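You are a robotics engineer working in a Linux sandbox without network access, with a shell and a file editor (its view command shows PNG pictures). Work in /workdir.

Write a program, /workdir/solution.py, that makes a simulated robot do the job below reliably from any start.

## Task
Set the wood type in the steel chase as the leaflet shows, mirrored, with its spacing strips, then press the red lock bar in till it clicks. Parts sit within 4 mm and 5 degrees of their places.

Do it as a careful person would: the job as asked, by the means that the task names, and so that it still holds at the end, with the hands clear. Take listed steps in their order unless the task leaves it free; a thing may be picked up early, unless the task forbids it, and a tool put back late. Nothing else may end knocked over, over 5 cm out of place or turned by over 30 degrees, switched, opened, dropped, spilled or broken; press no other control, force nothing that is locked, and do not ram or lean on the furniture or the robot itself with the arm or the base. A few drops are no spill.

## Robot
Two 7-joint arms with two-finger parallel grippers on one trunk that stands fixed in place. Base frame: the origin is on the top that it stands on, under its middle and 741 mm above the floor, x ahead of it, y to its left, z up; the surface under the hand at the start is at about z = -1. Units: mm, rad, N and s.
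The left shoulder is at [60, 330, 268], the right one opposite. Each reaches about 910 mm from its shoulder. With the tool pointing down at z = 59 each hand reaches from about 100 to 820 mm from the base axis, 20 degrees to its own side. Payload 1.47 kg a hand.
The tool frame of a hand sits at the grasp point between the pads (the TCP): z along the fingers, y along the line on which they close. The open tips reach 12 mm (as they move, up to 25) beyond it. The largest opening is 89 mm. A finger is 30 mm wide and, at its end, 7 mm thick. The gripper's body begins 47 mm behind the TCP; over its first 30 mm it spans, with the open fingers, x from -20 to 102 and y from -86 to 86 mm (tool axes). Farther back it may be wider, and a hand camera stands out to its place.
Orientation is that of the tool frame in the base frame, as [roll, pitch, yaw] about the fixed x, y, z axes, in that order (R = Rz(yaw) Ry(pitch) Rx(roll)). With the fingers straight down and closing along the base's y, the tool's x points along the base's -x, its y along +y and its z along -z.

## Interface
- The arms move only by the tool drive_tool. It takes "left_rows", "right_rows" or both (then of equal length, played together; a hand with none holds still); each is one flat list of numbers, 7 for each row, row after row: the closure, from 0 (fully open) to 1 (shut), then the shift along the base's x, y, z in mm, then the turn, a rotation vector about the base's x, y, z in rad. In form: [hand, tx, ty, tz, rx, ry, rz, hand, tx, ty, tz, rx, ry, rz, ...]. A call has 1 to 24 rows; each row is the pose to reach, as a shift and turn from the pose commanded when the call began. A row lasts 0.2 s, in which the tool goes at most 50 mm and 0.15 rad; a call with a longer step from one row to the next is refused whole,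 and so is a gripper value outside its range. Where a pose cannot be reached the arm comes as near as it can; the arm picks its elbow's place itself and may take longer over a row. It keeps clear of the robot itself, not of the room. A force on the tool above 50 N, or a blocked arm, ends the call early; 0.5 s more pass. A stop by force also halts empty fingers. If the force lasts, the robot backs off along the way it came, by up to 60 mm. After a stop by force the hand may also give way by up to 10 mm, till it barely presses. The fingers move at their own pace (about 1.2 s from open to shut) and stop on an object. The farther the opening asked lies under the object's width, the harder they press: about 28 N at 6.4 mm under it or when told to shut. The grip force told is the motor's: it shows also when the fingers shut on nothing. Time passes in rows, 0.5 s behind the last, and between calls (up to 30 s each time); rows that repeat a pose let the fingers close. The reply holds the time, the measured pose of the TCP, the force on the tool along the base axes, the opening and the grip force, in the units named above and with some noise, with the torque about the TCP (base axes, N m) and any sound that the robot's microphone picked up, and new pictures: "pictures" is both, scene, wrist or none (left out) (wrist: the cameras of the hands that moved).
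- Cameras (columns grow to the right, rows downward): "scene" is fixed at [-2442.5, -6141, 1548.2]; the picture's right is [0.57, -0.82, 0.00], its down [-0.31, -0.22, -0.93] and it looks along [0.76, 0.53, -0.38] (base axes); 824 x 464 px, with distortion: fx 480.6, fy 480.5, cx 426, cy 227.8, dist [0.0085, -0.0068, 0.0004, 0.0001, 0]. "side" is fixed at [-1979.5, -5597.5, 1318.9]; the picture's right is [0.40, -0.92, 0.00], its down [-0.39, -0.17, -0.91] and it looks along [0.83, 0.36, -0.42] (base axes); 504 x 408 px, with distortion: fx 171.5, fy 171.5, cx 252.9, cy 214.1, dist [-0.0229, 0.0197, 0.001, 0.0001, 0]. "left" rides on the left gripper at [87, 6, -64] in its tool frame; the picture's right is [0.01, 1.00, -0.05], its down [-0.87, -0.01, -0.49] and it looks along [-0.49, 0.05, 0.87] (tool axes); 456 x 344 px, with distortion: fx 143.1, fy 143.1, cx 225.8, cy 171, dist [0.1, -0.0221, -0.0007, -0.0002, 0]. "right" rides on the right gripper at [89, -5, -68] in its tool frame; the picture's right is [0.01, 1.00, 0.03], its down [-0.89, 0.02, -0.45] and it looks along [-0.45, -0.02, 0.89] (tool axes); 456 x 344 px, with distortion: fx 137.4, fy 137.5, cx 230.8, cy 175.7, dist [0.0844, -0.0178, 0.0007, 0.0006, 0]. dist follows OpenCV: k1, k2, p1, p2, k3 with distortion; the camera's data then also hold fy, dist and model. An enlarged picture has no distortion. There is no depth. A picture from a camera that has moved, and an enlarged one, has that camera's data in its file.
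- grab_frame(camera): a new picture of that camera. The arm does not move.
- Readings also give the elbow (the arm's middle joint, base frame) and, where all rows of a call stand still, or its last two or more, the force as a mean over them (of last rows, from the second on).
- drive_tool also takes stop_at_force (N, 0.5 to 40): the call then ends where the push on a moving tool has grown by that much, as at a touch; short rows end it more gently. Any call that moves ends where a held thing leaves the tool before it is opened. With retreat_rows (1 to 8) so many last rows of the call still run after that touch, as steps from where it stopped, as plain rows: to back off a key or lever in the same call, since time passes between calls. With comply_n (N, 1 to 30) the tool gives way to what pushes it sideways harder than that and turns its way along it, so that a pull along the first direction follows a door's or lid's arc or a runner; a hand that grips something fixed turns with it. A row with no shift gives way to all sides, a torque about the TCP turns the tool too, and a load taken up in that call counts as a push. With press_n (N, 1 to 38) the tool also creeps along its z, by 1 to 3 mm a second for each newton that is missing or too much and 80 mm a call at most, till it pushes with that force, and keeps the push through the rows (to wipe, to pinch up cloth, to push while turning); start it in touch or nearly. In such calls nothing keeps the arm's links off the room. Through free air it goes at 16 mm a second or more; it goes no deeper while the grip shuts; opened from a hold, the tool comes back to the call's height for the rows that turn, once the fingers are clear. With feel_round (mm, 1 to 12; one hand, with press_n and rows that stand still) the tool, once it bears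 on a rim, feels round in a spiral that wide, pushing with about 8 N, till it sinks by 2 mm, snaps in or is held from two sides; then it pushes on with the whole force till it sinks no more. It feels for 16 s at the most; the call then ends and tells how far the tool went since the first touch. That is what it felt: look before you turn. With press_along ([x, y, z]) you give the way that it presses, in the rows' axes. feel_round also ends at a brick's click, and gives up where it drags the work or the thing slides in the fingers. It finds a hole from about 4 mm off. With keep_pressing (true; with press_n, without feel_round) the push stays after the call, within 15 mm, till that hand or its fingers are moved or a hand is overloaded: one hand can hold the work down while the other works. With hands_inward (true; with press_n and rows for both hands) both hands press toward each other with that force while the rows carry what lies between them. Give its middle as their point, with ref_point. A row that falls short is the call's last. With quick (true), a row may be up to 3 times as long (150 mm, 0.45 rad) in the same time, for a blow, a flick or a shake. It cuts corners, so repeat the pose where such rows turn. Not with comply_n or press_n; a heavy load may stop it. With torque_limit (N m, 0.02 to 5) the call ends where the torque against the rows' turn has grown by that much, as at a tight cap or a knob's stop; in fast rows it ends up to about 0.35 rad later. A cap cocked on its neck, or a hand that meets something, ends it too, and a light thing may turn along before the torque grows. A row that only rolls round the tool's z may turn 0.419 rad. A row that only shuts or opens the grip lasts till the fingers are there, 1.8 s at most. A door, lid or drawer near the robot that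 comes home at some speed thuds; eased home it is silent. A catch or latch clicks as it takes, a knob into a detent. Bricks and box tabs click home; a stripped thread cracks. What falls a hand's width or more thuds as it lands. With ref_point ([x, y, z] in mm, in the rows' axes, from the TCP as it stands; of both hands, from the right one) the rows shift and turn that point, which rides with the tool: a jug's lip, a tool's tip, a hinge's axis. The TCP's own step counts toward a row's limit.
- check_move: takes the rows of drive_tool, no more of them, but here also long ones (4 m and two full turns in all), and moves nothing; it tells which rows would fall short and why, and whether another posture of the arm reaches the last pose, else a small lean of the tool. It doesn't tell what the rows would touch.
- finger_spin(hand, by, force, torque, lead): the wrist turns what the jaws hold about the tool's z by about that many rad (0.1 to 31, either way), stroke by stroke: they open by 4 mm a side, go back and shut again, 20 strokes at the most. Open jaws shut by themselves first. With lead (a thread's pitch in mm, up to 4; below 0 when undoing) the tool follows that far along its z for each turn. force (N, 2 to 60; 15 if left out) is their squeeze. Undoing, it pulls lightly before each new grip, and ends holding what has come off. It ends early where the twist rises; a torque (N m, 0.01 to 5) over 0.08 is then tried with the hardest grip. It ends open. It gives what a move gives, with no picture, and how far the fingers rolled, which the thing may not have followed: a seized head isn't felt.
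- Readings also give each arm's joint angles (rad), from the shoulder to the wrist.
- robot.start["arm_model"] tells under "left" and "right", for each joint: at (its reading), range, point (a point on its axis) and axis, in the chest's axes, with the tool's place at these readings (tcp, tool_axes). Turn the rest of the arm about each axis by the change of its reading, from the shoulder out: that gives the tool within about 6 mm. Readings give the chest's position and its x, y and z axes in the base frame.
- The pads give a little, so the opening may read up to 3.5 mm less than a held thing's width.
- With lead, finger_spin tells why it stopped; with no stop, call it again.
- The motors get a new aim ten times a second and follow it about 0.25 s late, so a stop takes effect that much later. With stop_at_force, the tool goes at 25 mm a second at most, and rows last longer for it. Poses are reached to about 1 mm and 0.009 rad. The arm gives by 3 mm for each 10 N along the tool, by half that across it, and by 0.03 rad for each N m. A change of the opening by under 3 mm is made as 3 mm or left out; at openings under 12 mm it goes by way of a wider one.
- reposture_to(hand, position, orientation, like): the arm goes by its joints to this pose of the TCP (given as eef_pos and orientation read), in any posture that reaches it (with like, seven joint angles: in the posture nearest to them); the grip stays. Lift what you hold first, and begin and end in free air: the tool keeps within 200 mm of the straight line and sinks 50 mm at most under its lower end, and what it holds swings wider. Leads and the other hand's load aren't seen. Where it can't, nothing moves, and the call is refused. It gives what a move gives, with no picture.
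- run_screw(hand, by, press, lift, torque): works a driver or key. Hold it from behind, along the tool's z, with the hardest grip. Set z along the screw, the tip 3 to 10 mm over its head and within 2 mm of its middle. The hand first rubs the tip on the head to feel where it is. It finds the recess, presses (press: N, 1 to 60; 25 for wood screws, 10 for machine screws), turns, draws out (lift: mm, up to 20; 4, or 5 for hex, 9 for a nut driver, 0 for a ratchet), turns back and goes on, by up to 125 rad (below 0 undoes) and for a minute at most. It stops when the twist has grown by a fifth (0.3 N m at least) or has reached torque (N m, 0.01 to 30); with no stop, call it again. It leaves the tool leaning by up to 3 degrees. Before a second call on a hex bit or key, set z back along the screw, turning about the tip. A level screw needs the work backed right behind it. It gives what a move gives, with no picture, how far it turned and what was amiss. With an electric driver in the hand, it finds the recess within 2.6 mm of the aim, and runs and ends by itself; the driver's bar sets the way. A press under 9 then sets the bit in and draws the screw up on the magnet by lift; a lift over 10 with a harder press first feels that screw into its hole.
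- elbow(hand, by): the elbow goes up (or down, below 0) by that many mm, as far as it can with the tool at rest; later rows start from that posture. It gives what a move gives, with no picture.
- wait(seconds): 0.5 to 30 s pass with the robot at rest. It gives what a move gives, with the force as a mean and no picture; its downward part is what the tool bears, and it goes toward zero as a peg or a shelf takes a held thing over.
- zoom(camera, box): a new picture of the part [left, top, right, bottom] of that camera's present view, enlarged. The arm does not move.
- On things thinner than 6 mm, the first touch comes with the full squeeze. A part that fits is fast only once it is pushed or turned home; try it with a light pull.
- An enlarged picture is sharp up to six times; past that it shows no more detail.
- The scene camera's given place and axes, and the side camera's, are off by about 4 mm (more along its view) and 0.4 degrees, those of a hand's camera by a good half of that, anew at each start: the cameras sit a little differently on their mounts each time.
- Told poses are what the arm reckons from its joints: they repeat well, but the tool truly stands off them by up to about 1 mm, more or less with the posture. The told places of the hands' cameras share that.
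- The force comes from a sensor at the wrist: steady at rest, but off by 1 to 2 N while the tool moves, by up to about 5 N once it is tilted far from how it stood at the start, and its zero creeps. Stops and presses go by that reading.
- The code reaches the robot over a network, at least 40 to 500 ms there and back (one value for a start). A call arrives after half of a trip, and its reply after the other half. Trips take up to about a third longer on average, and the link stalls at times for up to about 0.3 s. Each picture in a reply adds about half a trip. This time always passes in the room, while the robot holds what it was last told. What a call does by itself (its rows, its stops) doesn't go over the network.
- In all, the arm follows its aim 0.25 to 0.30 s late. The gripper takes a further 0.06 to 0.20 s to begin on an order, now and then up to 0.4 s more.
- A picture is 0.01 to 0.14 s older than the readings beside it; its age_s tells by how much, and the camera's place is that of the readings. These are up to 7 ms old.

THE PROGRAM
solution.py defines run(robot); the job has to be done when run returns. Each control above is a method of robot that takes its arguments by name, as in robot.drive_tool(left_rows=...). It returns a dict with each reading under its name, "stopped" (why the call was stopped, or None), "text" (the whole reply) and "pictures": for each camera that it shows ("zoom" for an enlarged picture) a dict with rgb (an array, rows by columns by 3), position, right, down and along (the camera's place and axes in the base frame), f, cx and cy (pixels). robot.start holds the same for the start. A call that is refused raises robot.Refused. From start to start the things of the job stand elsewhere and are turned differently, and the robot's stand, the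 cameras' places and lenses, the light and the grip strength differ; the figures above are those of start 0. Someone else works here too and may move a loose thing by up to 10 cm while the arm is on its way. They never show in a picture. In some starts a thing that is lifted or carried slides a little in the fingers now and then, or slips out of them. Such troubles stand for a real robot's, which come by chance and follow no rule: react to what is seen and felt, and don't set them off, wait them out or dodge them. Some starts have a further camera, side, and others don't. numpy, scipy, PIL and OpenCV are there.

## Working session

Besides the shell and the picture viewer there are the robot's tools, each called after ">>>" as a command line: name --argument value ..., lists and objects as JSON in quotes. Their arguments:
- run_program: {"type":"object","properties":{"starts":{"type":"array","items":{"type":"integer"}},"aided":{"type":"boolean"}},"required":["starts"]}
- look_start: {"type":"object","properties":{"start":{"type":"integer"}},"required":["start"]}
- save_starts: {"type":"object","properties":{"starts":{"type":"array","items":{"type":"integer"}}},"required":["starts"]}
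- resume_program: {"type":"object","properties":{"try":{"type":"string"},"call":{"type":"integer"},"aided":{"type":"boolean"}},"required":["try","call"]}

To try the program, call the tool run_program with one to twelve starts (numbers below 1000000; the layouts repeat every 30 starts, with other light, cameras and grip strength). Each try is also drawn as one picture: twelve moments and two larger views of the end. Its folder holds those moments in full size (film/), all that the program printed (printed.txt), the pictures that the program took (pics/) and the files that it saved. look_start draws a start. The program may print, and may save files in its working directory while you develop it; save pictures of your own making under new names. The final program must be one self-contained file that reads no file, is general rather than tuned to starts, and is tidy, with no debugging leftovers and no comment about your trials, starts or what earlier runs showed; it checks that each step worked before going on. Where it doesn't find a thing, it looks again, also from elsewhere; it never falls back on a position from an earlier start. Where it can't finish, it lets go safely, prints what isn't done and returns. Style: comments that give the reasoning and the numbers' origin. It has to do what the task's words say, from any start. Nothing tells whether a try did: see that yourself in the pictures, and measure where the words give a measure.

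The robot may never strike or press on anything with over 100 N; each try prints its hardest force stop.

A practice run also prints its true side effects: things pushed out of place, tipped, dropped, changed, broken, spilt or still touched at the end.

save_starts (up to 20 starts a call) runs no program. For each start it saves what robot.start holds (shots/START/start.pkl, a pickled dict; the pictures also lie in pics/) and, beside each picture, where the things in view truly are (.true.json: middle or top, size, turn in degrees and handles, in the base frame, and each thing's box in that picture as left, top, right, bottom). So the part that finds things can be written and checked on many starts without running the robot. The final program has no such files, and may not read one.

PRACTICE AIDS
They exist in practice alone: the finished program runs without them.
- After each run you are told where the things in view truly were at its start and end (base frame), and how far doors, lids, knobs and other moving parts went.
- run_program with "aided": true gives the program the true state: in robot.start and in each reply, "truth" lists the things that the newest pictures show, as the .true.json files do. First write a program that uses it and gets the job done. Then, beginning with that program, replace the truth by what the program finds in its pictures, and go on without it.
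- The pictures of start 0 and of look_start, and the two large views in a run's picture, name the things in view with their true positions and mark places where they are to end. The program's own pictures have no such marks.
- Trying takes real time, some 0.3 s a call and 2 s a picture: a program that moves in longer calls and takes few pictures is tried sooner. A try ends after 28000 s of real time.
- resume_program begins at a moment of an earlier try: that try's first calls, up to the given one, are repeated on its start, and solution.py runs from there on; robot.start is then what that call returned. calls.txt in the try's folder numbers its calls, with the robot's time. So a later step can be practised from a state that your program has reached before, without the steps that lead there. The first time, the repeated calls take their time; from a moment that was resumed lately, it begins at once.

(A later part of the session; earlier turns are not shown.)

```bash
cd /workdir; cat src/50_bench.py
```

```text
# --------------------------------------------------------------------------------------
# The bench: what lies where, and ways for the arms between it all
# --------------------------------------------------------------------------------------

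HOVER = 42.0  # a lifted part clears set type (27 high), and falls softly if it slips
TIGHT = 0.2  # the least share of a comfortable distance that still counts as clear
MOST_LEAN = 1.15  # of the tool; farther, and the gripper's body meets the table
# The post between the arms, as the hand cameras show it: foot, neck, plate and pole.
POST = [drum(pose(), 57, 58), drum(pose(), 38, 90), box(pose(), (-85, -26, 85), (70, 26, 108), 15),
        box(pose(), (-90, -22, 100), (22, 22, 800), 20)]


def way_up(tool, height=HOVER):
    """Two poses by which the tool rises: back along its fingers, then straight up."""
    back = tool @ pose(z=-min(height, 25))
    return back, raised(back, tool[2, 3] + height - back[2, 3])


class Bench:
    """The map of the table, and the moves and looks that keep it up to date."""

    def __init__(self, robot):
        self.robot = robot
        self.arms = [Arm(robot, "left"), Arm(robot, "right")]
        self.busy = None  # the arm that is over the table; the other one waits at its side
        self.slots = list(leaflet_steps())
        self.chase = Thing("chase")
        self.parts = [Thing(slot.name) for slot in self.slots]
        self.things = [self.chase, *self.parts, *map(Thing, BYSTANDERS + SPARES)]

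    def lying(self, *but):
        """The things whose place is known and that no hand holds."""
        return [thing for thing in self.things if thing.where is not None and thing not in but
                and all(arm.held is not thing for arm in self.arms)]

    def filled(self):
        return [slot for slot in self.slots if slot.offset is not None]

    def holder(self):
        return next((arm for arm in self.arms if arm.held), None)

    def solids(self, *but):
        return [solid for thing in self.lying(*but) for solid in thing.solids()]

    def feet(self):
        """The robot's own fixed parts: the post, and each arm's flange, column and plug."""
        solids = list(POST)
        for arm in self.arms:
            foot = pose(*arm.shoulder[:2])
            solids += [drum(foot, 63, 14), drum(foot, 58, 220), box(foot, (-105, -30, 0), (0, 30, 55))]
        return solids

    def room(self, arm, joints, in_hand, but=()):
        """For each posture, the least distance to anything as a share of what is comfortable:
        30 mm from what is tall, 15 from the robot, 8 from low things and 5 from the table."""
        centres, radii = arm.balls(joints, in_hand)
        other = self.arms[arm is self.arms[0]]
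        posture = other.rest_joints if other is self.busy else other.joints  # a busy arm makes way first
        other_centres, other_radii = other.balls(posture[None], hand_balls(other.gap)[:7])

        def between(a, a_radii, b, b_radii):
            return (norm(a[:, :, None] - b[:, None], axis=-1) - a_radii[:, None] - b_radii).min((1, 2))

        shares = [between(centres, radii, other_centres, other_radii) / 30,
                  between(centres[:, 10:], radii[10:], centres[:, :5], radii[:5]) / 15,
                  (centres[..., 2] - radii - arm.table).min(1) / 5]
        # The robot's own guard keeps a hand well away from the other arm's column.
        obstacles = [(solid, 15) for solid in self.feet()] + [(drum(pose(*other.shoulder[:2]), 62, 360), 85)]
        obstacles += [(solid, 30 if thing.kind.size[2] > 40 else 8)
                      for thing in self.lying(*but) for solid in thing.solids()]
        shares += [(box_distance(centres[:, 5:], solid) - radii[5:]).min(1) / comfort for solid, comfort in obstacles]
        return np.min(shares, 0)

    def room_at(self, arm, tools, gap, but=(), hover=HOVER):
        """For each tool pose, the room on the way down to it: -1 if it is out of reach, and
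        less for each mishap at a like pose, so that another one is tried."""
        tools = np.array(tools)
        joints, good = arm.solve([(tool, *way_up(tool, hover)) for tool in tools])
        good = good.reshape(-1, 3).all(1) & (tools[:, 2, 2] < -np.cos(MOST_LEAN))
        result = np.full(len(tools), -1.0)
        if good.any():
            joints = joints[good.repeat(3)]
            rooms = np.minimum(self.room(arm, joints, hand_balls(gap), but), arm.ease(joints))
            result[good] = rooms.reshape(-1, 3).min(1).clip(None, 1)
        for mishap in arm.mishaps:
            unlike = norm((tools - mishap)[:, :2, 3], axis=1) / 60 + norm(rotvec(inv(mishap) @ tools), axis=1) / 0.5
            result *= np.where(unlike < 1, 0.6, 1)
        return result

    def room_along(self, arm, joints):
        """The room for an arm and its load every 15 mm on a move through these postures."""
        steps = [np.linspace(a, b, int(norm((b - a) * LEVERS) / 15) + 2) for a, b in zip(joints, joints[1:])]
        return self.room(arm, np.vstack(steps), arm.hand_and_load())

    def room_toward(self, arm, tool):
        return self.room_along(arm, [arm.joints, *arm.solve(tool)[0]])

    def routes(self, arm, goal):
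        """Clear ways to a pose as lists of stations, the best first: straight there, or
        higher, or along another circle round the shoulder, or else winding ones."""
        start, end = arm.polar(arm.aim), arm.polar(goal)
        top = max(start[2], end[2])
        detours = [[np.r_[at[0], radius or at[1], height, at[3:]] for at in (start, end)]
                   for height in np.unique(np.clip([top, top + 50, top + 150, ALOFT], 0, max(top, ALOFT)))
                   for radius in (None, 250, 330, 450)]
        least = min(TIGHT, self.room_toward(arm, arm.aim)[0] - 0.05)
        found = []
        for detour in [[], *detours]:
            tools = arm.stations([start, *detour, end])
            joints, good = arm.solve(tools)
            room = self.room_along(arm, [arm.joints, *joints])
            if good.all() and room.min() >= 1 and not detour:
                yield tools
            elif good.all() and room.min() >= least:
                fall = (max(tool[2, 3] for tool in tools) - top) * bool(arm.held)  # loads are kept low
                found.append((np.sum(15 + 300 * np.maximum(1 - room, 0)) + 10 * fall, tools))
        yield from (tools for _, tools in sorted(found, key=lambda route: route[0]))
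        if good[-1] and room[-1] >= least:
            yield from filter(None, (self.winding_route(arm, start, end, least) for _ in range(4)))

    def winding_route(self, arm, start, end, least):
        """A way through random poses about two polar ones, or None. The shortest chain of them
        is checked, and its links that aren't clear are struck out, till one holds."""
        spread = RANDOM.uniform(0.1, 1, (1500, 1)) * [0.6, 120, 100, 1.5, 0.4, 0.4]
        knots = RANDOM.choice([start, end], 1500) + RANDOM.normal(size=(1500, 6)) * spread
        tools = np.array([arm.from_polar(*knot) for knot in (start, end, *knots)])
        joints, good = arm.solve(tools)
        joints[0] = arm.joints
        rooms = self.room(arm, joints, arm.hand_and_load()).clip(0, 2)
        good &= (rooms > 0.5) & (tools[:, 2, 2] < -np.cos(MOST_LEAN))
        good[:2] = True
        tools, joints, rooms = tools[good][:400], joints[good][:400], rooms[good][:400]
        costs = norm((joints - joints[:, None]) * LEVERS, axis=2) ** 1.5 / (2 + rooms + rooms[:, None]) + 100
        clear = {}
        for _ in range(150):
            lengths, onward = dijkstra(costs, indices=1, return_predecessors=True)
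            chain = [0]
            while onward[chain[-1]] >= 0:
                chain.append(onward[chain[-1]])
            for a, b in zip(chain, chain[1:]):
                if (a, b) not in clear:
                    clear[a, b] = self.room_along(arm, joints[[a, b]]).min() >= least
                if not clear[a, b]:
                    costs[a, b] = costs[b, a] = lengths[0] = np.inf
            if lengths[0] < np.inf or len(chain) == 1:
                return list(tools[chain[1:]]) or None
        return None

    def go(self, arm, goal, retreats=5):
        """Take an arm to a pose, and first up if some trouble has left it low. The robot
        doesn't make a move that it finds too near to itself; then another way is tried."""
        for sideways in (-25 * arm.aim[:2, 2], (0, 0), *ring(4, 12)):
            if apply(arm.aim, (0, 0, tip_reach(arm.gap)))[2] < arm.table + 35:
                with suppress(Trouble):
                    arm.drive(pose(*sideways, HOVER) @ arm.aim, step=8)
        stations_so_far = len(arm.trail)
        for refusals in range(3):
            tools = next(itertools.islice(self.routes(arm, goal), refusals, None), None)
            if tools is None:
                break
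            with suppress(self.robot.Refused):
                for tool in tools:
                    arm.reposture(tool)
                    arm.trail.append(tool)
                return
        cornered = len(arm.trail) == stations_so_far and arm.aim[2, 3] < 150
        if retreats and cornered and self.room_toward(arm, goal)[-1] > TIGHT and self.retreat(arm):
            return self.go(arm, goal, retreats - 1)
        arm.mishaps += [goal] * 2
        raise Trouble(f"the {arm.name} arm has no clear way")

    def retreat(self, arm):
        """Go back by one station of the way that the hand came. False if that isn't clear now."""
        if not arm.trail or self.room_toward(arm, arm.trail[-1]).min() < 0:
            return False
        back = arm.trail.pop()
        with suppress(self.robot.Refused):
            if apart(back, arm.aim) < 60 and angle_between(back, arm.aim) < 0.6:  # it came by rows
                arm.drive(back, step=12)
            else:
                arm.reposture(back)
        return True

    def park(self, arm):
        self.go(arm, arm.rest)

    def travel(self, arm, goal):
        if self.busy not in (arm, None):
            self.park(self.busy)
        self.busy = arm
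        self.go(arm, goal)

    # Looking for things.

    def overview(self, arm):
        """The view between the camera's plumb line and the fingers, in two halves."""
        return Picture([arm.zoom((left, -0.62), (left + 1.1, 0.24)) for left in (-1.05, -0.05)], arm)

    def survey(self, radius=380, spin=np.pi / 2):
        """Look from an arc round each shoulder; that covers all that the arms can reach."""
        pictures = []
        for arm in self.arms:
            for bearing in np.linspace(1.9, -1.1, 7):
                tool = arm.from_polar(arm.side * bearing, radius, ALOFT, arm.side * spin)
                try:
                    self.travel(arm, tool)
                except Trouble:
                    continue
                pictures.append(self.overview(arm))
        self.recognise(pictures)

    def hover_near(self, arm, place, height, spin):
        """Go to the clear pose at this height that is nearest to being above a place."""
        bearing, radius = arm.polar(pose(*place[:2, 3], height) @ DOWN)[:2]
        tools = [arm.from_polar(bearing + turn, np.clip(radius + out, 240, 660), arm.table + height, spin)
                 for turn in np.linspace(-0.45, 0.45, 7) for out in range(-160, 81, 40)]
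        costs = [apart(tool, place) - 300 * room
                 for tool, room in zip(tools, self.room_at(arm, tools, arm.gap, hover=0))]
        self.travel(arm, tools[np.argmin(costs)])

    def viewer(self, place):
        """The arm that is best placed to look at a place; changing arms takes time."""
        return self.holder() or min(self.arms, key=lambda arm: abs(apart(place, pose(*arm.shoulder)) - 430)
                                    + 200 * (arm is not self.busy))

    def look_round(self, place):
        """Views of a place from three sides; from lower down if a held part could fall."""
        arm, pictures = self.viewer(place), []
        for spin in sorted((-2.1, 0, 2.1), reverse=bool(arm.polar(arm.aim)[3] > 0)):
            with suppress(Trouble):
                self.hover_near(arm, place, 110 if arm.held else 170, spin)
                pictures.append(self.overview(arm))
        if not pictures:
            raise Trouble("no hand could get a view")
        return pictures

    def recognise(self, pictures):
        """Find the missing things in pictures, and those that are plainly no longer where
        they lay. The chase's band and the lock bar pass for a strip as well, and glaring steel
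        for the pad, so these two claim their places first; else the best evidence does."""
        for thing in self.lying(self.chase, *(slot.part for slot in self.filled())):
            fits = [Fit([picture], thing.kind.outline, thing.where, (5, 5, 0, 0, 0, 0.1), (5, 3, 1.5),
                        self.blockers(thing)) for picture in pictures]
            if thing.kind.size[2] < 40 and max(f.seen for f in fits) > 0.8 and max(f.score for f in fits) < 0.3:
                thing.where = None
        missing = [thing for thing in self.things if thing.where is None]
        level = np.mean([picture.arm.table for picture in pictures])
        found = [(name != "chase", name != "lock bar", -evidence, name, where)
                 for name in sorted({thing.name for thing in missing})
                 for evidence, where in sightings(pictures, KINDS[name], level) if evidence > 0.5]
        for *_, name, where in sorted(found, key=lambda entry: entry[:3]):
            thing = next((thing for thing in missing if thing.name == name and thing.where is None), None)
            if thing and not any(thing.is_really(other, where) for other in self.lying()):
                self.put(thing, where)

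    def put(self, thing, where):
        """Note a thing's pose; what is set in the chase goes with it."""
        thing.where = where
        if thing is self.chase:
            for slot in self.filled():
                slot.part.where = where @ slot.seat @ slot.offset

    def in_chase(self, thing, where):
        return thing in self.parts and all(np.abs(inv(self.chase.where) @ where)[:2, 3] < (90, 75))

    def settled(self, thing, where, within=4.5):
        """A pose that is nearly flat on the table or on the bed, put exactly there."""
        if thing.name.endswith("strip") and lean_of(where) > 2:  # either face may be up
            where = where @ pose(z=thing.kind.size[2], rx=np.pi)
        level = self.chase.where[2, 3] + BED if self.in_chase(thing, where) else self.busy.table
        stand, size = thing.kind.stand_for(where)
        flat = pose(*apply(where @ stand, UP * size / 2)[:2], level, rz=yaw_of(where @ stand)) @ inv(stand)
        return flat if np.abs(apply(where - flat, thing.corners())[:, 2]).max() < within else where

    def outline_of(self, thing, where):
        """What shows well of a thing. The bed mirrors the sides of type and its neighbours
        are wood too, so there its face counts alone. What is set helps to place the chase."""
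        if thing is self.chase:
            return np.concatenate([thing.kind.outline] + [moved(slot.part.kind.first, slot.seat @ slot.offset)
                                                          for slot in self.filled() if slot.name != "brown strip"])
        flat_type = thing.name in TYPE and lean_of(where) < 0.2
        return thing.kind.first if flat_type and self.in_chase(thing, where) else thing.kind.outline

    def measure(self, pictures, thing, guesses, spread=(5, 5, 0.7, 0.003, 0.003, 0.1), reaches=(5, 3, 1.5, 1)):
        """The best fit of a thing in close pictures; spread is along the table's axes. If type
        has shifted, the chase fits better without it."""
        def fitted(outline, guess):
            middle = pose(*(guess @ thing.kind.middle)[:3, 3])
            return Fit(pictures, outline, guess, spread, reaches, self.blockers(thing), pivot=middle)

        fit = max((fitted(self.outline_of(thing, guess), guess) for guess in guesses), key=lambda fit: fit.evidence)
        if thing is self.chase and self.filled() and fit.score <= 0.7:
            bare = max((fitted(thing.kind.outline, guess) for guess in guesses), key=lambda fit: fit.evidence)
            return max(fit, bare, key=lambda fit: fit.score)
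        return fit

    def inspect(self, thing, place):
        """Look for a thing round a place; a part may lie any way up, and on other things.
        True if it is found in the middle of the views."""
        def fitted(guesses):
            fits = [self.measure(pictures, thing, [at], (5, 5, 5, 0.1, 0.1, 0.1), (4, 2.5, 1.5, 1)) for at in guesses]
            return sorted((fit for fit in fits if thing is self.chase
                           or min(box_distance((fit.where @ kind.middle)[:3, 3], solid) for solid in solids) > 3),
                          key=lambda fit: -fit.evidence)

        pictures = self.look_round(place)
        kind, table, solids = thing.kind, self.busy.table, [solid for solid in self.solids(thing) if solid[1][2] < 40]
        guesses = [pose(*place[:2, 3], table, rz=yaw_of(place)), place]
        for height in (0,) if thing is self.chase else (2, 14, 26):
            guesses += sum(likely_places(pictures, kind, table + height, 4), [])
        if thing is not self.chase:
            guesses = likely_poses(pictures, kind, guesses, guesses[0], solids)
            guesses += [self.settled(thing, guess, 15) for guess in guesses]
        fits = fitted(guesses)
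        # A body fits about as well after half a turn, and may cling to the wrong one of two edges.
        turns = [pose(0, 0, 10.5, *angle * axis) @ pose(z=-10.5) for axis in np.eye(3) for angle in (-0.2, 0.2, np.pi)]
        for _ in range(2 if fits and thing.name in TYPE else 0):
            fits = sorted(fits + fitted(fits[0].where @ turns), key=lambda fit: -fit.evidence)
        thing.where = None
        if fits and fits[0].score > 0.6 and fits[0].evidence > 30:
            self.put(thing, self.settled(thing, fits[0].where))
        central = thing.where is not None and apart(thing.where, place) < 70
        self.recognise(pictures)
        return central

    def search(self, thing, near):
        """Look for a lost thing round a place, in widening rings, and all over the table."""
        def round_about(shifts):
            return [partial(self.inspect, thing, pose(*shift) @ near) for shift in shifts]

        thing.where = None
        for look in (*round_about([(0, 0)]), self.survey, *round_about(ring(5, 90)),
                     partial(self.survey, 300, -np.pi / 2), *round_about(ring(10, 190))):
            with suppress(Trouble):
                if not look() and thing.where is not None:
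                    self.inspect(thing, thing.where)
            if thing.where is not None:
                return
        raise GiveUp(f"the {thing.name} is nowhere to be seen")

    def blockers(self, thing):
        """What may hide a thing's outline: nothing flat, but the chase's walls its own band."""
        solids = self.feet() + self.solids(thing is not self.chase and thing)
        for arm in self.arms:
            if arm.held not in (None, thing):
                arm.held.where = arm.tool @ arm.hold
                solids += arm.held.solids()
        return [solid for solid in solids if solid[1][2] > BED]

    def sight(self, arm, thing):
        """Measure a thing from where the hand is. If it doesn't show there, it is searched
        for, and the step has to begin again."""
        kind, last = thing.kind, self.settled(thing, thing.where)
        self.put(thing, last)
        outline = self.outline_of(thing, last)
        picture = arm.look_at(apply(last, outline["point"] + 14 * outline["faces"][:, 0]))
        fit = self.measure([picture], thing, [last], reaches=(2.5, 1.5, 1))
        if (fit.score < 0.9 or fit.weakest < 0.7) and lean_of(last) < 0.2:
            places = sum(likely_places([picture], kind, last[2, 3], 3), [last, last @ pose(rz=np.pi)])
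            near = (max(15, kind.size[0] / 2), 15)  # a strip that has moved lengthwise still half fits
            wider = self.measure([picture], thing, [at for at in places if all(np.abs(inv(last) @ at)[:2, 3] < near)])
            if wider.evidence > fit.evidence + 8:
                fit = wider
        if fit.score > 0.7 and (fit.seen > 0.5 or outline is not kind.first):  # strokes look alike
            turns = round(yaw_of(inv(fit.where) @ last) / kind.period)
            self.put(thing, fit.where @ pose(rz=turns * kind.period))
        elif not thing.is_trusted():
            self.search_again(thing)

    def search_again(self, thing):
        """Search for a thing that one view didn't show. If it is there after all, that view
        was at fault, and the three that it may take to pick it up are not to hold the work up."""
        last = thing.where
        self.search(thing, last)
        thing.trust = 3 if norm(((thing.where - last) @ thing.kind.middle)[:3, 3]) < 3 else 0
        raise Trouble(f"the {thing.name} had to be looked for")

    def sight_held(self, arm):
        """Measure how a part sits in the fingers; it can slide and swivel between the pads.
        True if it shows there; of a strip, the end has to show as well as the sides."""
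        part, pads = arm.held, arm.tool @ pose(z=tip_reach(arm.gap) - 5)
        guess, outline, fits = arm.tool @ arm.hold, part.kind.outline, []
        picture = arm.look_at(apply(guess, part.corners(10)))
        for swivel in np.array([0, -1, 1, -2, 2]) * 14 / part.kind.size.max():
            fits.append(Fit([picture], outline, pads @ pose(ry=swivel) @ inv(pads) @ guess,
                            (4, 2, 3, 0.01, 0.1, 0.02), (5, 3, 1.5, 1), pivot=pads))
            if fits[-1].score > 0.9:
                break
        fit = max(fits, key=lambda fit: fit.evidence)
        if part.name in TYPE and fit.seen < 0.5:  # a side alone fits many poses, so a slide has to be plain
            firm = Fit([picture], outline, guess, (1, 1, 1, 0.01, 0.02, 0.01), (2, 1.5, 1), pivot=pads)
            fit = firm if firm.evidence > fit.evidence - 25 else fit
        if fit.score > 0.6:
            arm.hold = inv(arm.tool) @ fit.where
        return fit.score > 0.6 and (fit.weakest > 0.3 or not part.name.endswith("strip"))

    def fit_mount(self, pictures, level, doubt):
        """The pose of the chase, within doubt of a level, and the error of the camera's mount
        with which all pictures agree about it."""
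        guess = pose(*self.chase.where[:2, 3], level, rz=yaw_of(self.chase.where))

        def chase_as_told(x):
            return [picture.camera @ inv(picture.camera @ pose(*x[6:])) @ guess @ pose(*x[:6]) for picture in pictures]

        spread = (5, 5, doubt, 0, 0, 0.05, 2.5, 2.5, 4, 0.004, 0.004, 0.004)
        x, edges = adjust(pictures, self.chase.kind.outline, chase_as_told, spread, (14, 10, 6, 4, 3, 2))
        near = [np.sum(np.abs(e.misses(where)) < 1.2) / max(e.counts.sum(), 1)
                for e, where in zip(edges, chase_as_told(x))]
        if sorted(near)[1] < 0.5:  # one view may be lost to glare
            self.chase.where = None
            raise Trouble("the views of the chase don't agree")
        return guess @ pose(*x[:6]), pose(*x[6:])

    def calibrate(self, arm):
        """A camera sits a few mm off its told place. Find by how much, from views of the
        chase from all round and from the height of its bed, which the fingers feel."""
        def view():
            outline = self.chase.kind.outline
            return arm.look_at(apply(self.chase.where, outline["point"] + 20 * outline["faces"][:, 0]))

        arm.set_gap(0)
        pictures = []
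        for spin, height in ((2.3, 150), (0.8, 70), (-0.8, 150), (-2.3, 70)):
            self.hover_near(arm, self.chase.where @ pose(y=-35), height, arm.side * spin)
            pictures.append(view())
        self.chase.where = self.fit_mount(pictures, arm.table, 5)[0]

        tools = [self.chase.where @ pose(x, y, BED + 10 + tip_reach(0), rz=turn) @ DOWN
                 for x in (0, -55, 55) for y in (0, -40, 40) for turn in np.arange(4) * np.pi / 2]
        tool = tools[np.argmax(self.room_at(arm, tools, 0, [self.chase]))]
        self.travel(arm, raised(tool, HOVER))
        pictures.append(view())
        # A stop can come late in a call's last row, so no call ends near the expected touch.
        touched = any(arm.drive(raised(tool, -depth), step=step, stop_at_force=force)["stopped"] for depth, step, force
                      in ((0, DESCENT, 5), (5, FEELING, 3), (16.5, FEELING, 3), (20, FEELING, 3)))
        arm.read(self.robot.wait(seconds=0.5))
        table = arm.tool[2, 3] - tip_reach(0) - BED
        arm.drive(raised(tool, HOVER))
        if not touched or abs(table - self.chase.where[2, 3]) > 8:
            raise Trouble("the chase's bed was not felt where it was seen")
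        self.chase.where, arm.mount_error = self.fit_mount(pictures, table, 0.01)
        arm.calibrated = True
        for other in self.arms:
            if other is arm or not other.calibrated:
                other.table = table
```

```bash
cd /workdir; cat src/00_header.py src/40_arm.py; cat dev/spy.py; cat dev/lg
```

```text
"""Set wood type in a chase as the leaflet shows, and press the lock bar in.

The hand cameras survey the table, and the known outlines of the things are fitted to
enlarged pictures. Each camera's mount is first checked against the chase, and the table's
height is felt on the chase's bed. One arm works at a time while the other waits aside.

The parts go in in the leaflet's order. Each is measured before it is taken, again in the
fingers, and once more in the chase. The next step is always chosen from what was just seen
and felt: take the part, lay it aside for a better grip, set it, push it home, or search for
it. So a part that was moved or has slipped is dealt with like any other. The whole forme is
checked before the lock bar goes in, and the job counts as done once the click is heard.
"""


# --------------------------------------------------------------------------------------
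# The arms
# --------------------------------------------------------------------------------------

# From robot.start["arm_model"] with all readings turned back to zero: the joints turn
# about z, y, z, y, z, y, z, and these are the steps from each joint to the next.
LINKS = np.array([[0, 0, 0], [0, 0, 0], [52.5, 0, 293], [-77.5, 0, 342.5], [0, 0, 0],
                  [-76, 0, 97], [0, 0, 149.8]])
JOINT_MARGIN = np.array([0.3, 0.3, 0.3, 0.04, 0.3, 0.3, 0.13])  # at a limit the elbow drops
JOINT_COMFORT = np.array([0.4, 0.2, 0.4, 0.15, 0.4, 0.15, 0.5])  # to spare for corrections
LEVERS = np.array([600, 500, 300, 400, 200, 250, 100])  # about how far the hand goes for a radian
ALOFT = 345.0  # the tool's height at which the fingers clear the leaflet (265 high)
# From the robot's description: the largest opening, half a finger's width, and the mm that
# the arm gives along the tool for each N.
FULL_GAP, PAD_HALF, GIVE = 89.0, 15.0, 0.3
# Steps per row of 0.2 s. A stop comes 0.3 s late, so speed sets how hard a touch is. The
# force reads up to 2 N off in motion, so no stop is set below 3 N.
DESCENT = 2.4  # where nothing should be in the way
FEELING = 0.5  # where a touch is expected


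def tip_reach(gap):
    """How far the fingertips stand beyond the TCP: they swing on 55 mm links, from
    12 mm when open to 25 mm."""
    return np.sqrt(55.0 ** 2 - (gap / 2 - 9.0) ** 2) - 30.0


def hand_boxes(tool, gap):
    """Pads, finger backs, knuckles and body (measured with the other hand's camera)."""
    tip, y = tip_reach(gap), gap / 2
    solids = [box(tool, (-27, -52, -160), (27, 52, -42))]
    for s in (-1, 1):
        solids += [box(tool, (-16, s * (y - 0.5), tip - 42), (16, s * (y + 7), tip + 1)),
                   box(tool, (-10, s * y, tip - 42), (10, s * (y + 13), tip - 6)),
                   box(tool, (-15, s * (y - 8), -50), (15, s * (y + 25), tip - 38)),
                   box(tool, (-9, s * y, -70), (9, s * (y + 48), tip - 50))]
    return solids


def hand_balls(gap):
    """The same with camera and wrist, as balls (x, y, z, radius) in the tool frame, for keeping it clear."""
    tip, y = tip_reach(gap), gap / 2
    balls = [(91, 0, -87, 24), (55, 0, -115, 15), (-42, 0, -96, 22), (-42, 0, -117, 22),
             (0, 0, -165, 40), (0, 0, -210, 40), (0, 0, -255, 42)]
    for s in (-1, 1):
        balls += [(0, s * 25, -72, 32), (0, s * 14, -120, 38), (0, s * (y + 34), tip - 74, 15),
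                  (0, s * (y + 20), tip - 58, 12), (0, s * (y + 7), tip - 44, 12)]
        balls += [(x, s * (y + 3), tip - z, 3.2) for x in (-12, -4, 4, 12) for z in (3.2, 18, 34)]
        balls += [(x, s * (y + 9), tip - z, 3.2) for x in (-6, 6) for z in (10, 22)]
    return np.array(balls, float)


class Arm:
    """One arm: its readings, kinematics, camera and plain moves."""

    def __init__(self, robot, name):
        self.robot, self.name = robot, name
        start = robot.start
        model = start["arm_model"][name]
        self.shoulder = np.add(model["point"][0], start["chest position"])
        self.side = np.sign(self.shoulder[1])
        self.sense = np.ones(7)  # one arm counts its z joints the other way round
        self.sense[::2] = np.sign(model["axis"][0][2])
        self.low = np.array(model["range"])[:, 0] + JOINT_MARGIN
        self.high = np.array(model["range"])[:, 1] - JOINT_MARGIN
        self.low[[3, 5]] = 0.7, 0.2  # the elbow is straight at 0.4 rad and the wrist at 0
        self.held = None  # the part in the fingers
        self.hold = None  # its pose in the tool frame
        self.clicked = False  # whether a catch was heard while this arm worked
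        self.mishaps = []  # tool poses that were refused or met something
        self.trail = []  # the stations by which the hand has come
        self.rest = self.from_polar(self.side * 1.9, 380, ALOFT, self.side * np.pi / 2)  # out of the other's way
        self.rest_joints = self.solve(self.rest)[0][0]
        self.read(start)
        self.aim = self.tool  # the commanded pose, from which drive_tool's rows count
        self.closure = 0.0
        self.lens = start["pictures"][name]
        self.mount = inv(self.tool) @ camera_pose(self.lens)
        self.mount_error, self.calibrated = np.eye(4), False
        self.table = 0.0  # the table's height as this arm reckons it

    def read(self, reply):
        """Take in a reply. Fingers that close to the opening asked have lost their part."""
        self.tool = pose(*reply[self.name + "_eef_pos"])
        self.tool[:3, :3] = Rotation.from_euler("xyz", reply[self.name + "_orientation"]).as_matrix()
        self.joints = np.array(reply[self.name + "_joint angles"]) * self.sense
        self.gap = reply[self.name + "_finger_gap"]
        self.force = np.array(reply[self.name + "_ft_force"])
        self.clicked |= any(sound in str(reply.get("heard")) for sound in ("snap", "click"))
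        if self.held and (self.gap < FULL_GAP * (1 - self.closure) + 3 or "left the tool" in str(reply["stopped"])):
            part, self.held, self.aim = self.held, None, self.tool
            part.where = None
            raise Trouble(f"the {part.name} slipped out of the fingers")
        return reply

    # Kinematics, for many postures at once.

    def chain(self, joints):
        """The tool poses, and the origins and axes of the seven links."""
        turn, origin = np.eye(3), np.tile(self.shoulder, (len(joints), 1))
        origins, turns = [], []
        for i, link in enumerate(LINKS):
            turn = turn @ Rotation.from_rotvec(joints[:, [i]] * np.eye(3)[2 - i % 2]).as_matrix()
            origins.append(origin)
            turns.append(turn)
            origin = origin + turn @ link
        tools = np.tile(np.eye(4), (len(joints), 1, 1))
        tools[:, :3, :3], tools[:, :3, 3] = turn * [-1, -1, 1], origin
        return tools, origins, turns

    def solve(self, tools):
        """Elbow-up postures for tool poses, and which of the poses they reach."""
        tools = np.array(tools).reshape(-1, 4, 4)
        wrist = tools[:, :3, 3] - tools[:, :3, 2] * LINKS[5:, 2].sum() - self.shoulder
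        joints = np.tile([0, 0.1, 0, 2.2, 0, 0.85, 0], (len(tools), 1))
        joints[:, 0] = np.arctan2(wrist[:, 1], wrist[:, 0])
        joints[:, 6] = wrap(joints[:, 0] - np.arctan2(tools[:, 1, 0], tools[:, 0, 0]))
        free = np.array([1, 1, 0, 1, 1, 1, 1])  # the third joint at zero keeps the elbow up
        for _ in range(16):
            now, origins, turns = self.chain(joints)
            miss = np.hstack([(tools - now)[:, :3, 3] / 300, rotvec(tools @ inv(now))])
            if np.abs(miss).max() < 1e-4:
                break
            axes = [turns[i][:, :, 2 - i % 2] for i in range(7)]
            jacobian = free * np.stack([np.hstack([np.cross(a, now[:, :3, 3] - o) / 300, a])
                                        for a, o in zip(axes, origins)], 2)
            across = jacobian.transpose(0, 2, 1)
            step = (across @ np.linalg.solve(jacobian @ across + 1e-5 * np.eye(6), miss[..., None]))[..., 0]
            joints += step / np.maximum(1, np.abs(step).max(1, keepdims=True) / 0.4)
        joints[:, 6] = wrap(joints[:, 6])
        return joints, (np.abs(miss).max(1) < 1e-3) & (self.ease(joints) > 0)

    def ease(self, joints):
        """How far postures are from the nearest joint limit, as a share of what is comfortable."""
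        return (np.minimum(joints - self.low, self.high - joints) / JOINT_COMFORT).min(1)

    def balls(self, joints, in_hand):
        """The arm in these postures, with balls that ride on the tool, as centres and radii.
        The first five are the shoulder and upper arm, the next five the forearm, sized from pictures."""
        tools, origins, turns = self.chain(joints)
        links = [(0, 0, 0, 0, 55), (0, 0, -80, 0, 52), (1, 0, -80, 70, 48), (1, 0, -40, 140, 55),
                 (2, 10, 0, 210, 55), (3, 0, 0, 0, 85), (3, -50, 0, 90, 80), (3, -77, 0, 180, 50),
                 (3, -77, 0, 260, 60), (4, 0, 0, 0, 65)]
        centres = np.stack([origins[i] + turns[i] @ at for i, *at, _ in links], 1)
        riders = in_hand[:, :3] @ tools[:, :3, :3].transpose(0, 2, 1) + tools[:, None, :3, 3]
        return np.hstack([centres, riders]), np.r_[[link[-1] for link in links], in_hand[:, 3]]

    def hand_and_load(self):
        """The balls that ride on the tool now."""
        if not self.held:
            return hand_balls(self.gap)
        load = self.held.balls()
        return np.vstack([hand_balls(self.gap), np.c_[apply(self.hold, load[:, :3]), load[:, 3]]])

    def polar(self, tool):
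        """A pose as (bearing, radius, height, spin, lean about two axes) round the shoulder.
        Straight lines in these numbers go round the arm's own foot and never take the
        last joint through its stop."""
        x, y = tool[:2, 3] - self.shoulder[:2]
        bearing = np.arctan2(y, x)
        local = pose(rz=-bearing) @ tool
        axis = np.cross([0, 0, -1], local[:3, 2])
        lean = axis / (norm(axis) + 1e-12) * lean_of(local @ DOWN)
        spin = yaw_of(pose(0, 0, 0, *-lean) @ local)
        last_joint = self.solve(tool)[0][0, 6]
        spin = wrap(spin + last_joint) - last_joint
        return np.array([bearing, np.hypot(x, y), tool[2, 3], spin, lean[0], lean[1]])

    def from_polar(self, bearing, radius, height, spin=0.0, lean_x=0.0, lean_y=0.0):
        return (pose(*self.shoulder[:2], rz=bearing) @ pose(radius, 0, height, lean_x, lean_y)
                @ pose(rz=spin) @ DOWN)

    def stations(self, corners):
        """Poses along straight lines between polar poses, so close together that a move by
        the joints from one to the next keeps near those lines."""
        tools = []
        for a, b in zip(corners, corners[1:]):
            change = np.abs(b - a) / [1.1, 170, 200, 7, 0.5, 0.5]
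            count = int(np.ceil(change.max() - 0.02))
            tools += [self.from_polar(*(a + (b - a) * (i + 1) / count)) for i in range(count)]
        return [*tools[:-1], self.from_polar(*corners[-1])]

    # Moves.

    def drive(self, *goals, step=25.0, **options):
        """Go through poses in straight lines, step mm to a row. Returns the last reply;
        after a stop the remaining rows are left out."""
        tools, last = [], self.aim
        for goal in goals:
            shift, turn = goal[:3, 3] - last[:3, 3], rotvec(goal @ inv(last))
            count = int(max(norm(shift) / step, norm(turn) / min(0.14, step / 80))) + 1
            for share in np.arange(1, count + 1) / count:
                tools.append(pose(0, 0, 0, *turn * share) @ last)
                tools[-1][:3, 3] = last[:3, 3] + shift * share
            last = goal
        while tools:
            rows = []
            for tool in tools[:24]:
                turn = rotvec(tool @ inv(self.aim))
                if norm(turn) > 2.9:  # a rotation vector flips over at half a turn
                    break
                rows.append([self.closure, *(tool[:3, 3] - self.aim[:3, 3]), *turn])
            reply = self.read(self.robot.drive_tool(**{self.name + "_rows": np.ravel(rows).tolist()}, **options))
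            self.aim, tools = tools[len(rows) - 1], tools[len(rows):]
            miss = inv(self.aim) @ self.tool
            if reply["stopped"]:
                self.aim = self.tool
                break
            if "press_n" in options:
                self.aim = raised(self.tool, -GIVE * self.force[2])
            elif norm(miss[:3, 3]) > 8 + GIVE * norm(self.force) or norm(rotvec(miss)) > 0.05:
                self.mishaps += [self.aim] * 4
                self.aim = self.tool
                raise Trouble(f"the {self.name} arm fell short of a pose")
        return reply

    def reposture(self, tool):
        """Go by the joints to a pose, in the elbow-up posture; long rows let the elbow drift."""
        joints = self.solve(tool)[0][0]
        reply = self.read(self.robot.reposture_to(
            hand=self.name, position=tool[:3, 3].tolist(), like=(joints * self.sense).tolist(),
            orientation=Rotation.from_matrix(tool[:3, :3]).as_euler("xyz").tolist()))
        self.aim = self.tool if reply["stopped"] else tool
        if reply["stopped"]:
            raise Trouble(f"the {self.name} arm was stopped: {reply['stopped']}")

    def set_gap(self, gap):
        closure = float(np.clip(1 - gap / FULL_GAP, 0, 1))
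        if abs(closure - self.closure) > 0.01:
            self.closure = closure
            self.drive(self.aim, self.aim)

    def zoom(self, low, high):
        """An enlarged picture of the view between two corners, given as x / z and y / z in
        the camera's axes."""
        lens = self.lens
        height, width = lens["rgb"].shape[:2]
        corners = np.clip([low, high], -1.7, 1.7)
        square = np.minimum((corners ** 2).sum(1, keepdims=True), 3)
        corners = corners * (1 + lens["dist"][0] * square + lens["dist"][1] * square ** 2)
        corners = corners * lens["f"] + [lens["cx"], lens["cy"]]
        size = np.array([width, height])
        half = np.clip((corners[1] - corners[0]) / 2, size / 12, size / 2)  # sharp up to six times
        middle = np.clip(corners.mean(0), half, size - half)
        reply = self.robot.zoom(camera=self.name, box=np.r_[middle - half, middle + half].tolist())
        return reply["pictures"]["zoom"]

    def look_at(self, points):
        """An enlarged picture that holds these points."""
        seen = apply(inv(self.tool @ self.mount), points)
        seen = seen[:, :2] / np.maximum(seen[:, 2:], 10)
        return Picture([self.zoom(seen.min(0), seen.max(0))], self)


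# ---------------- development wrapper: logs every call and fit, never feeds truth to the job
import pickle, time, traceback, sys
np.set_printoptions(suppress=True, precision=2, linewidth=220)
LOGF = open('log.txt', 'w'); TRUTH = {}; STATE = dict(n=0, t=0, job=None, depth=0); KEEP = []
def log(*a):
    print(f"[{STATE['n']:3d} {STATE['t']:5.0f}]" + ' ' * STATE['depth'], *a, file=LOGF, flush=True)
def kname(t):
    n = t['name']
    if 'letter' in n: return n[-1].upper()
    for k, v in (('star', 'star'), ('green', 'green strip'), ('brown', 'brown strip'), ('lock', 'lock bar'), ('chase', 'chase'), ('leaflet', 'leaflet'), ('tin', 'tin'), ('proof', 'proof pad')):
        if k in n: return v
def six(m): return f"{m[:3, 3]} {np.round(rotvec(m) * 1000)}"
class Spy:
    def __init__(s, r): s.r = r; s.start = r.start; s.Refused = r.Refused
    def __getattr__(s, n):
        def f(**k):
            STATE['n'] += 1
            try: rep = getattr(s.r, n)(**k)
            except s.r.Refused as e:
                log('  REFUSED', n, np.array(k.get('position', [])), e); raise
            STATE['t'] = rep.get('t', STATE['t'])
            if rep.get('truth') and n == 'zoom': TRUTH['now'] = rep['truth']
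            if n != 'zoom':
                h = k.get('hand') or ('left' if 'left_rows' in k else 'right' if 'right_rows' in k else STATE['job'].busy.name)
                extra = ' '.join(f'{a}: {b}' for a, b in rep.items() if not a.startswith(('left', 'right', 'chest', 'head')) and a not in ('t', 'text', 'pictures', 'truth', 'stops so far') and b)
                if 'stopped' in extra: extra = rep['stopped'].split(';')[0] + ' '.join(f' {a}: {b}' for a, b in rep.items() if 'sound' in a or 'heard' in a)
                for junk in ('stopped: ', ' (left hand)', ' (right hand)', ' on the tool changed by as much as was asked'): extra = extra.replace(junk, '')
                log('  .', n[:5], h[0], len(k.get(h + '_rows', [])) // 7, np.array(rep[h + '_eef_pos']), 'F', np.array(rep[h + '_ft_force']), 'gap', rep[h + '_finger_gap'], extra or '')
            return rep
        return f
def wrap_method(cls, name, after=None):
    old = getattr(cls, name)
    def new(self, *a, **k):
        if not after: log(name, *[getattr(x, 'name', '') for x in a]); STATE['depth'] += 1
        t0 = time.process_time()
        try: r = old(self, *a, **k)
        except (Trouble, GiveUp) as e:
            log('TROUBLE', name, e); raise
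        finally:
            if not after: STATE['depth'] -= 1
        if after: after(self, r, *a)
        return r
    setattr(cls, name, new)
FITS = []
_fit = Fit.__init__
HELD = [0]
_look = Arm.look_at
def _look_new(self, p): HELD[0] = 0; return _look(self, p)
Arm.look_at = _look_new
def _fit_new(self, *a, **k): _fit(self, *a, **k); FITS.append(self); HELD[0] += 1; del FITS[:-60]
Fit.__init__ = _fit_new
def vs_truth(name, where):
    L = [t for t in TRUTH.get('now', []) if kname(t) == name]
    if not L: return ''
    c = apply(where, [0, 0, KINDS[name].size[2] / 2]); t = min(L, key=lambda t: norm(c - t['centre'])); f = 2 * np.pi / KINDS[name].period
    return f"err {c - t['centre']} {np.degrees(wrap((yaw_of(where) - np.radians(t['yaw']) - np.pi / 2 * (name == 'green strip')) * f) / f):.1f}deg tilt {t['tilt']}"
def fit_text(where):
    f = min(FITS, key=lambda f: np.abs(f.where - where)[:3, 3].max()); return f"score {f.score:.2f} weak {f.weakest:.2f} seen {f.seen:.2f}"
def after_sight(self, r, arm, thing, *a):
    slot = next((s for s in self.slots if s.part is thing), None)
    log('sight', arm.name[0], thing.name, six(thing.where), fit_text(thing.where), vs_truth(thing.name, thing.where),
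        'MISFIT ' + str(np.array(self.misfit(slot)) * [1, 1, 1, 57.3, 57.3]) if slot and apart(thing.where, self.chase.where) < 110 else '')
def after_held(self, r, arm):
    log('held', arm.held.name, 'tips', apply(inv(arm.hold), [0, 0, tip_reach(arm.gap)]), 'axis', inv(arm.hold)[:2, 2] * 1000, f'yaw {inv(arm.hold)[1, 0] * 1000:.0f}', fit_text(max(FITS[-HELD[0]:], key=lambda f: f.evidence).where), vs_truth(arm.held.name, arm.tool @ arm.hold))
def after_inspect(self, r, thing, place):
    f = max([g for g in LASTM if thing.where is None or norm(((g.where - thing.where) @ thing.kind.middle)[:3, 3]) < 6] or LASTM, key=lambda g: g.evidence)
    log('inspected', thing.name, r, six(thing.where) if thing.where is not None else 'NONE', f'lean {lean_of(f.where):.2f} score {f.score:.2f} ev {f.evidence} seen {f.seen:.2f}', vs_truth(thing.name, f.where))
LASTM = []
wrap_method(Bench, 'measure', lambda s, r, *a: LASTM.append(r))
wrap_method(Bench, 'inspect', after_inspect)
wrap_method(Job, 'review', lambda s, r: log('REVIEWED', *[f'{x.name[0]}{s.misfit(x)[0]:+.1f}{s.misfit(x)[1]:+.1f}' for x in s.filled()]))
wrap_method(Bench, 'sight', after_sight); wrap_method(Bench, 'sight_held', after_held)
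wrap_method(Bench, 'calibrate', lambda s, r, arm: log('CAL', arm.name, 'table', round(arm.table, 2), six(arm.mount_error)))
wrap_method(Bench, 'recognise', lambda s, r, *a: log('recognised; missing', [t.name for t in s.things if t.where is None]))
wrap_method(Job, 'choose_grip', lambda s, r, *a: r[0] and log('grip', r[0].name, 'tilt', round(lean_of(r[1].tool @ DOWN), 2), 'width', r[1].width, 'gap', r[1].gap, np.array(r[1].tips)))
_round = Bench.look_round
def _round_new(self, place):
    pics = _round(self, place); LASTM.clear()
    pickle.dump(dict(place=place, n=STATE['n'], arm=self.busy.name, count=len(pics), table=self.busy.table, error=self.busy.mount_error, gap=self.busy.gap, truth=TRUTH.get('now'),
                     wheres=[t.where if t is not self.busy.held else None for t in self.things], slots=[(self.things.index(x.part) if x.part else None, x.offset) for x in self.slots]), open(f"round{STATE['n']}.pkl", 'wb'))
    return pics
Bench.look_round = _round_new
for n in ('search', 'survey', 'park', 'inspect'): wrap_method(Bench, n)
for n in ('pick', 'ease_out', 'set_in', 'set_aside', 'push_home', 'lock', 'review', 'stand_down'): wrap_method(Job, n)
_init = Job.__init__
def _init_new(self, robot): pickle.dump({k: ({c: p for c, p in v.items() if c in ('left', 'right')} if k == 'pictures' else v) for k, v in robot.start.items()}, open('start.pkl', 'wb')); STATE['job'] = self; _init(self, robot)
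Job.__init__ = _init_new
_run = run
_print = print
def print(*a, **k):
    if 'file' in k: return _print(*a, **k)
    if str(a[0]).startswith('Trying'): log('PRINT', *a); RETRY.append(a[0][14:].replace('the ', '').replace(' out of fingers', '').replace('had to be looked for', 'sought'))
    else: _print(*[str(x)[:70] if 'Giving' in str(x) else x for x in a])
RETRY = []
def run(robot):
    t0 = time.time()
    try: _run(Spy(robot))
    except Exception: log(traceback.format_exc()); print('CRASH', traceback.format_exc()[-300:])
    log('real', round(time.time() - t0), 'cpu', round(time.process_time()))
    print('R:', *[f'{k}x{len(list(g))}'.replace('x1', '') for k, g in itertools.groupby(RETRY)][:14])
    print('set', sum(s.offset is not None for s in STATE['job'].slots), 'real', round(time.time() - t0), 'cpu', round(time.process_time()))
#!/bin/bash
# lg run [from [to]] : compact log
awk -v a=${2:-0} -v b=${3:-99999} '{n=substr($0,2,4)+0; if ($0 ~ /^\[/ && n>=a && n<=b) print}' /workdir/runs/$1/log.txt | sed 's/stops so far.*//' | grep -v 'off aim' | grep -v '\. repos.*gap [0-9.]* *$' | sed 's/  */ /g; s/\[ /[/g' | cut -c1-${W:-200}
```

```bash
cd /workdir; W=170 dev/lg 036_start172 620 650 | head -90
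```

```text
[627 1147] . drive r 2 [174.5 1.2 83. ] F [-1.2 0.2 0.7] gap 54.0 
[628 1147] sight r W [175. -26.35 0.09] [-1. -1. -1565.] score 0.91 weak 0.69 seen 0.69 err [-0. -0.34 -0.41] -0.7deg tilt 0 
[629 1152] . drive r 22 [174.5 -18.9 41.1] F [-1. 0.1 0.7] gap 54.0 
[630 1154] . drive r 2 [174.3 -18.9 41.1] F [-1.2 0.3 0.9] gap 42.1 
[631 1154] held W tips [9.88 -0.29 24.24] axis [705.09 0.91] yaw 0 score 1.00 weak 1.00 seen 0.22 err [0.73 -0.24 -0.29] -0.7deg tilt 0
[632 1157] . drive r 6 [174.2 -0.7 82.7] F [-1.3 -0.2 0.5] gap 42.1 
[632 1157] set_in right W
[635 1161] sight r chase [231.6 -187.94 -0.43] [0. 2. -1456.] score 0.97 weak 0.97 seen 0.54 err [0.61 0.05 -0.43] -0.4deg tilt 0 
[636 1161] held W tips [9.79 -0.1 26. ] axis [753.97 1.6 ] yaw 3 score 0.80 weak 0.69 seen 0.83 err [0.19 0.34 -0.56] -0.3deg tilt 1
[637 1166] . drive r 23 [207.7 -250. 51.5] F [-1.1 -1.6 3.1] gap 42.1 stopped in row 21: the force
[638 1168] . drive r 4 [207.8 -249.9 83.1] F [-1.2 0.3 0.3] gap 42.1 
[638 1168] TROUBLE set_in the W caught on something
[638 1168] PRINT Trying again: the W caught on something.
[638 1168] set_in right W
[640 1169] sight r chase [231.71 -188. -0.32] [1. 0. -1455.] score 0.97 weak 0.97 seen 0.46 err [0.71 -0. -0.32] -0.4deg tilt 0 
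[641 1169] held W tips [9.26 0.03 25.99] axis [757.02 2.58] yaw 5 score 0.84 weak 0.62 seen 0.63 err [0.28 -0. -0.71] -0.2deg tilt 3
[642 1174] . drive r 24 [207.7 -249.1 53.6] F [-1.3 -5. 5.8] gap 42.1 stopped in row 21: the force
[643 1176] . drive r 4 [207.2 -247.3 82.8] F [-1.4 0. 0.4] gap 42.1 
[643 1176] review
[643 1176] set_aside right
[647 1181] held W tips [9.12 -0.19 26.24] axis [754.7 2.22] yaw 4 score 0.95 weak 0.92 seen 0.22 err [-0.07 -0.53 -0.7 ] -1.0deg tilt 3
[648 1186] . drive r 18 [331.4 -355.4 42.3] F [-1.4 0.4 0. ] gap 42.1 
[649 1187] . drive r 2 [331.3 -355.5 42.4] F [-1.3 0.8 0.6] gap 54.0 
[650 1189] . drive r 6 [344.5 -368.7 85. ] F [-1.7 0.6 0.3] gap 54.0 
```

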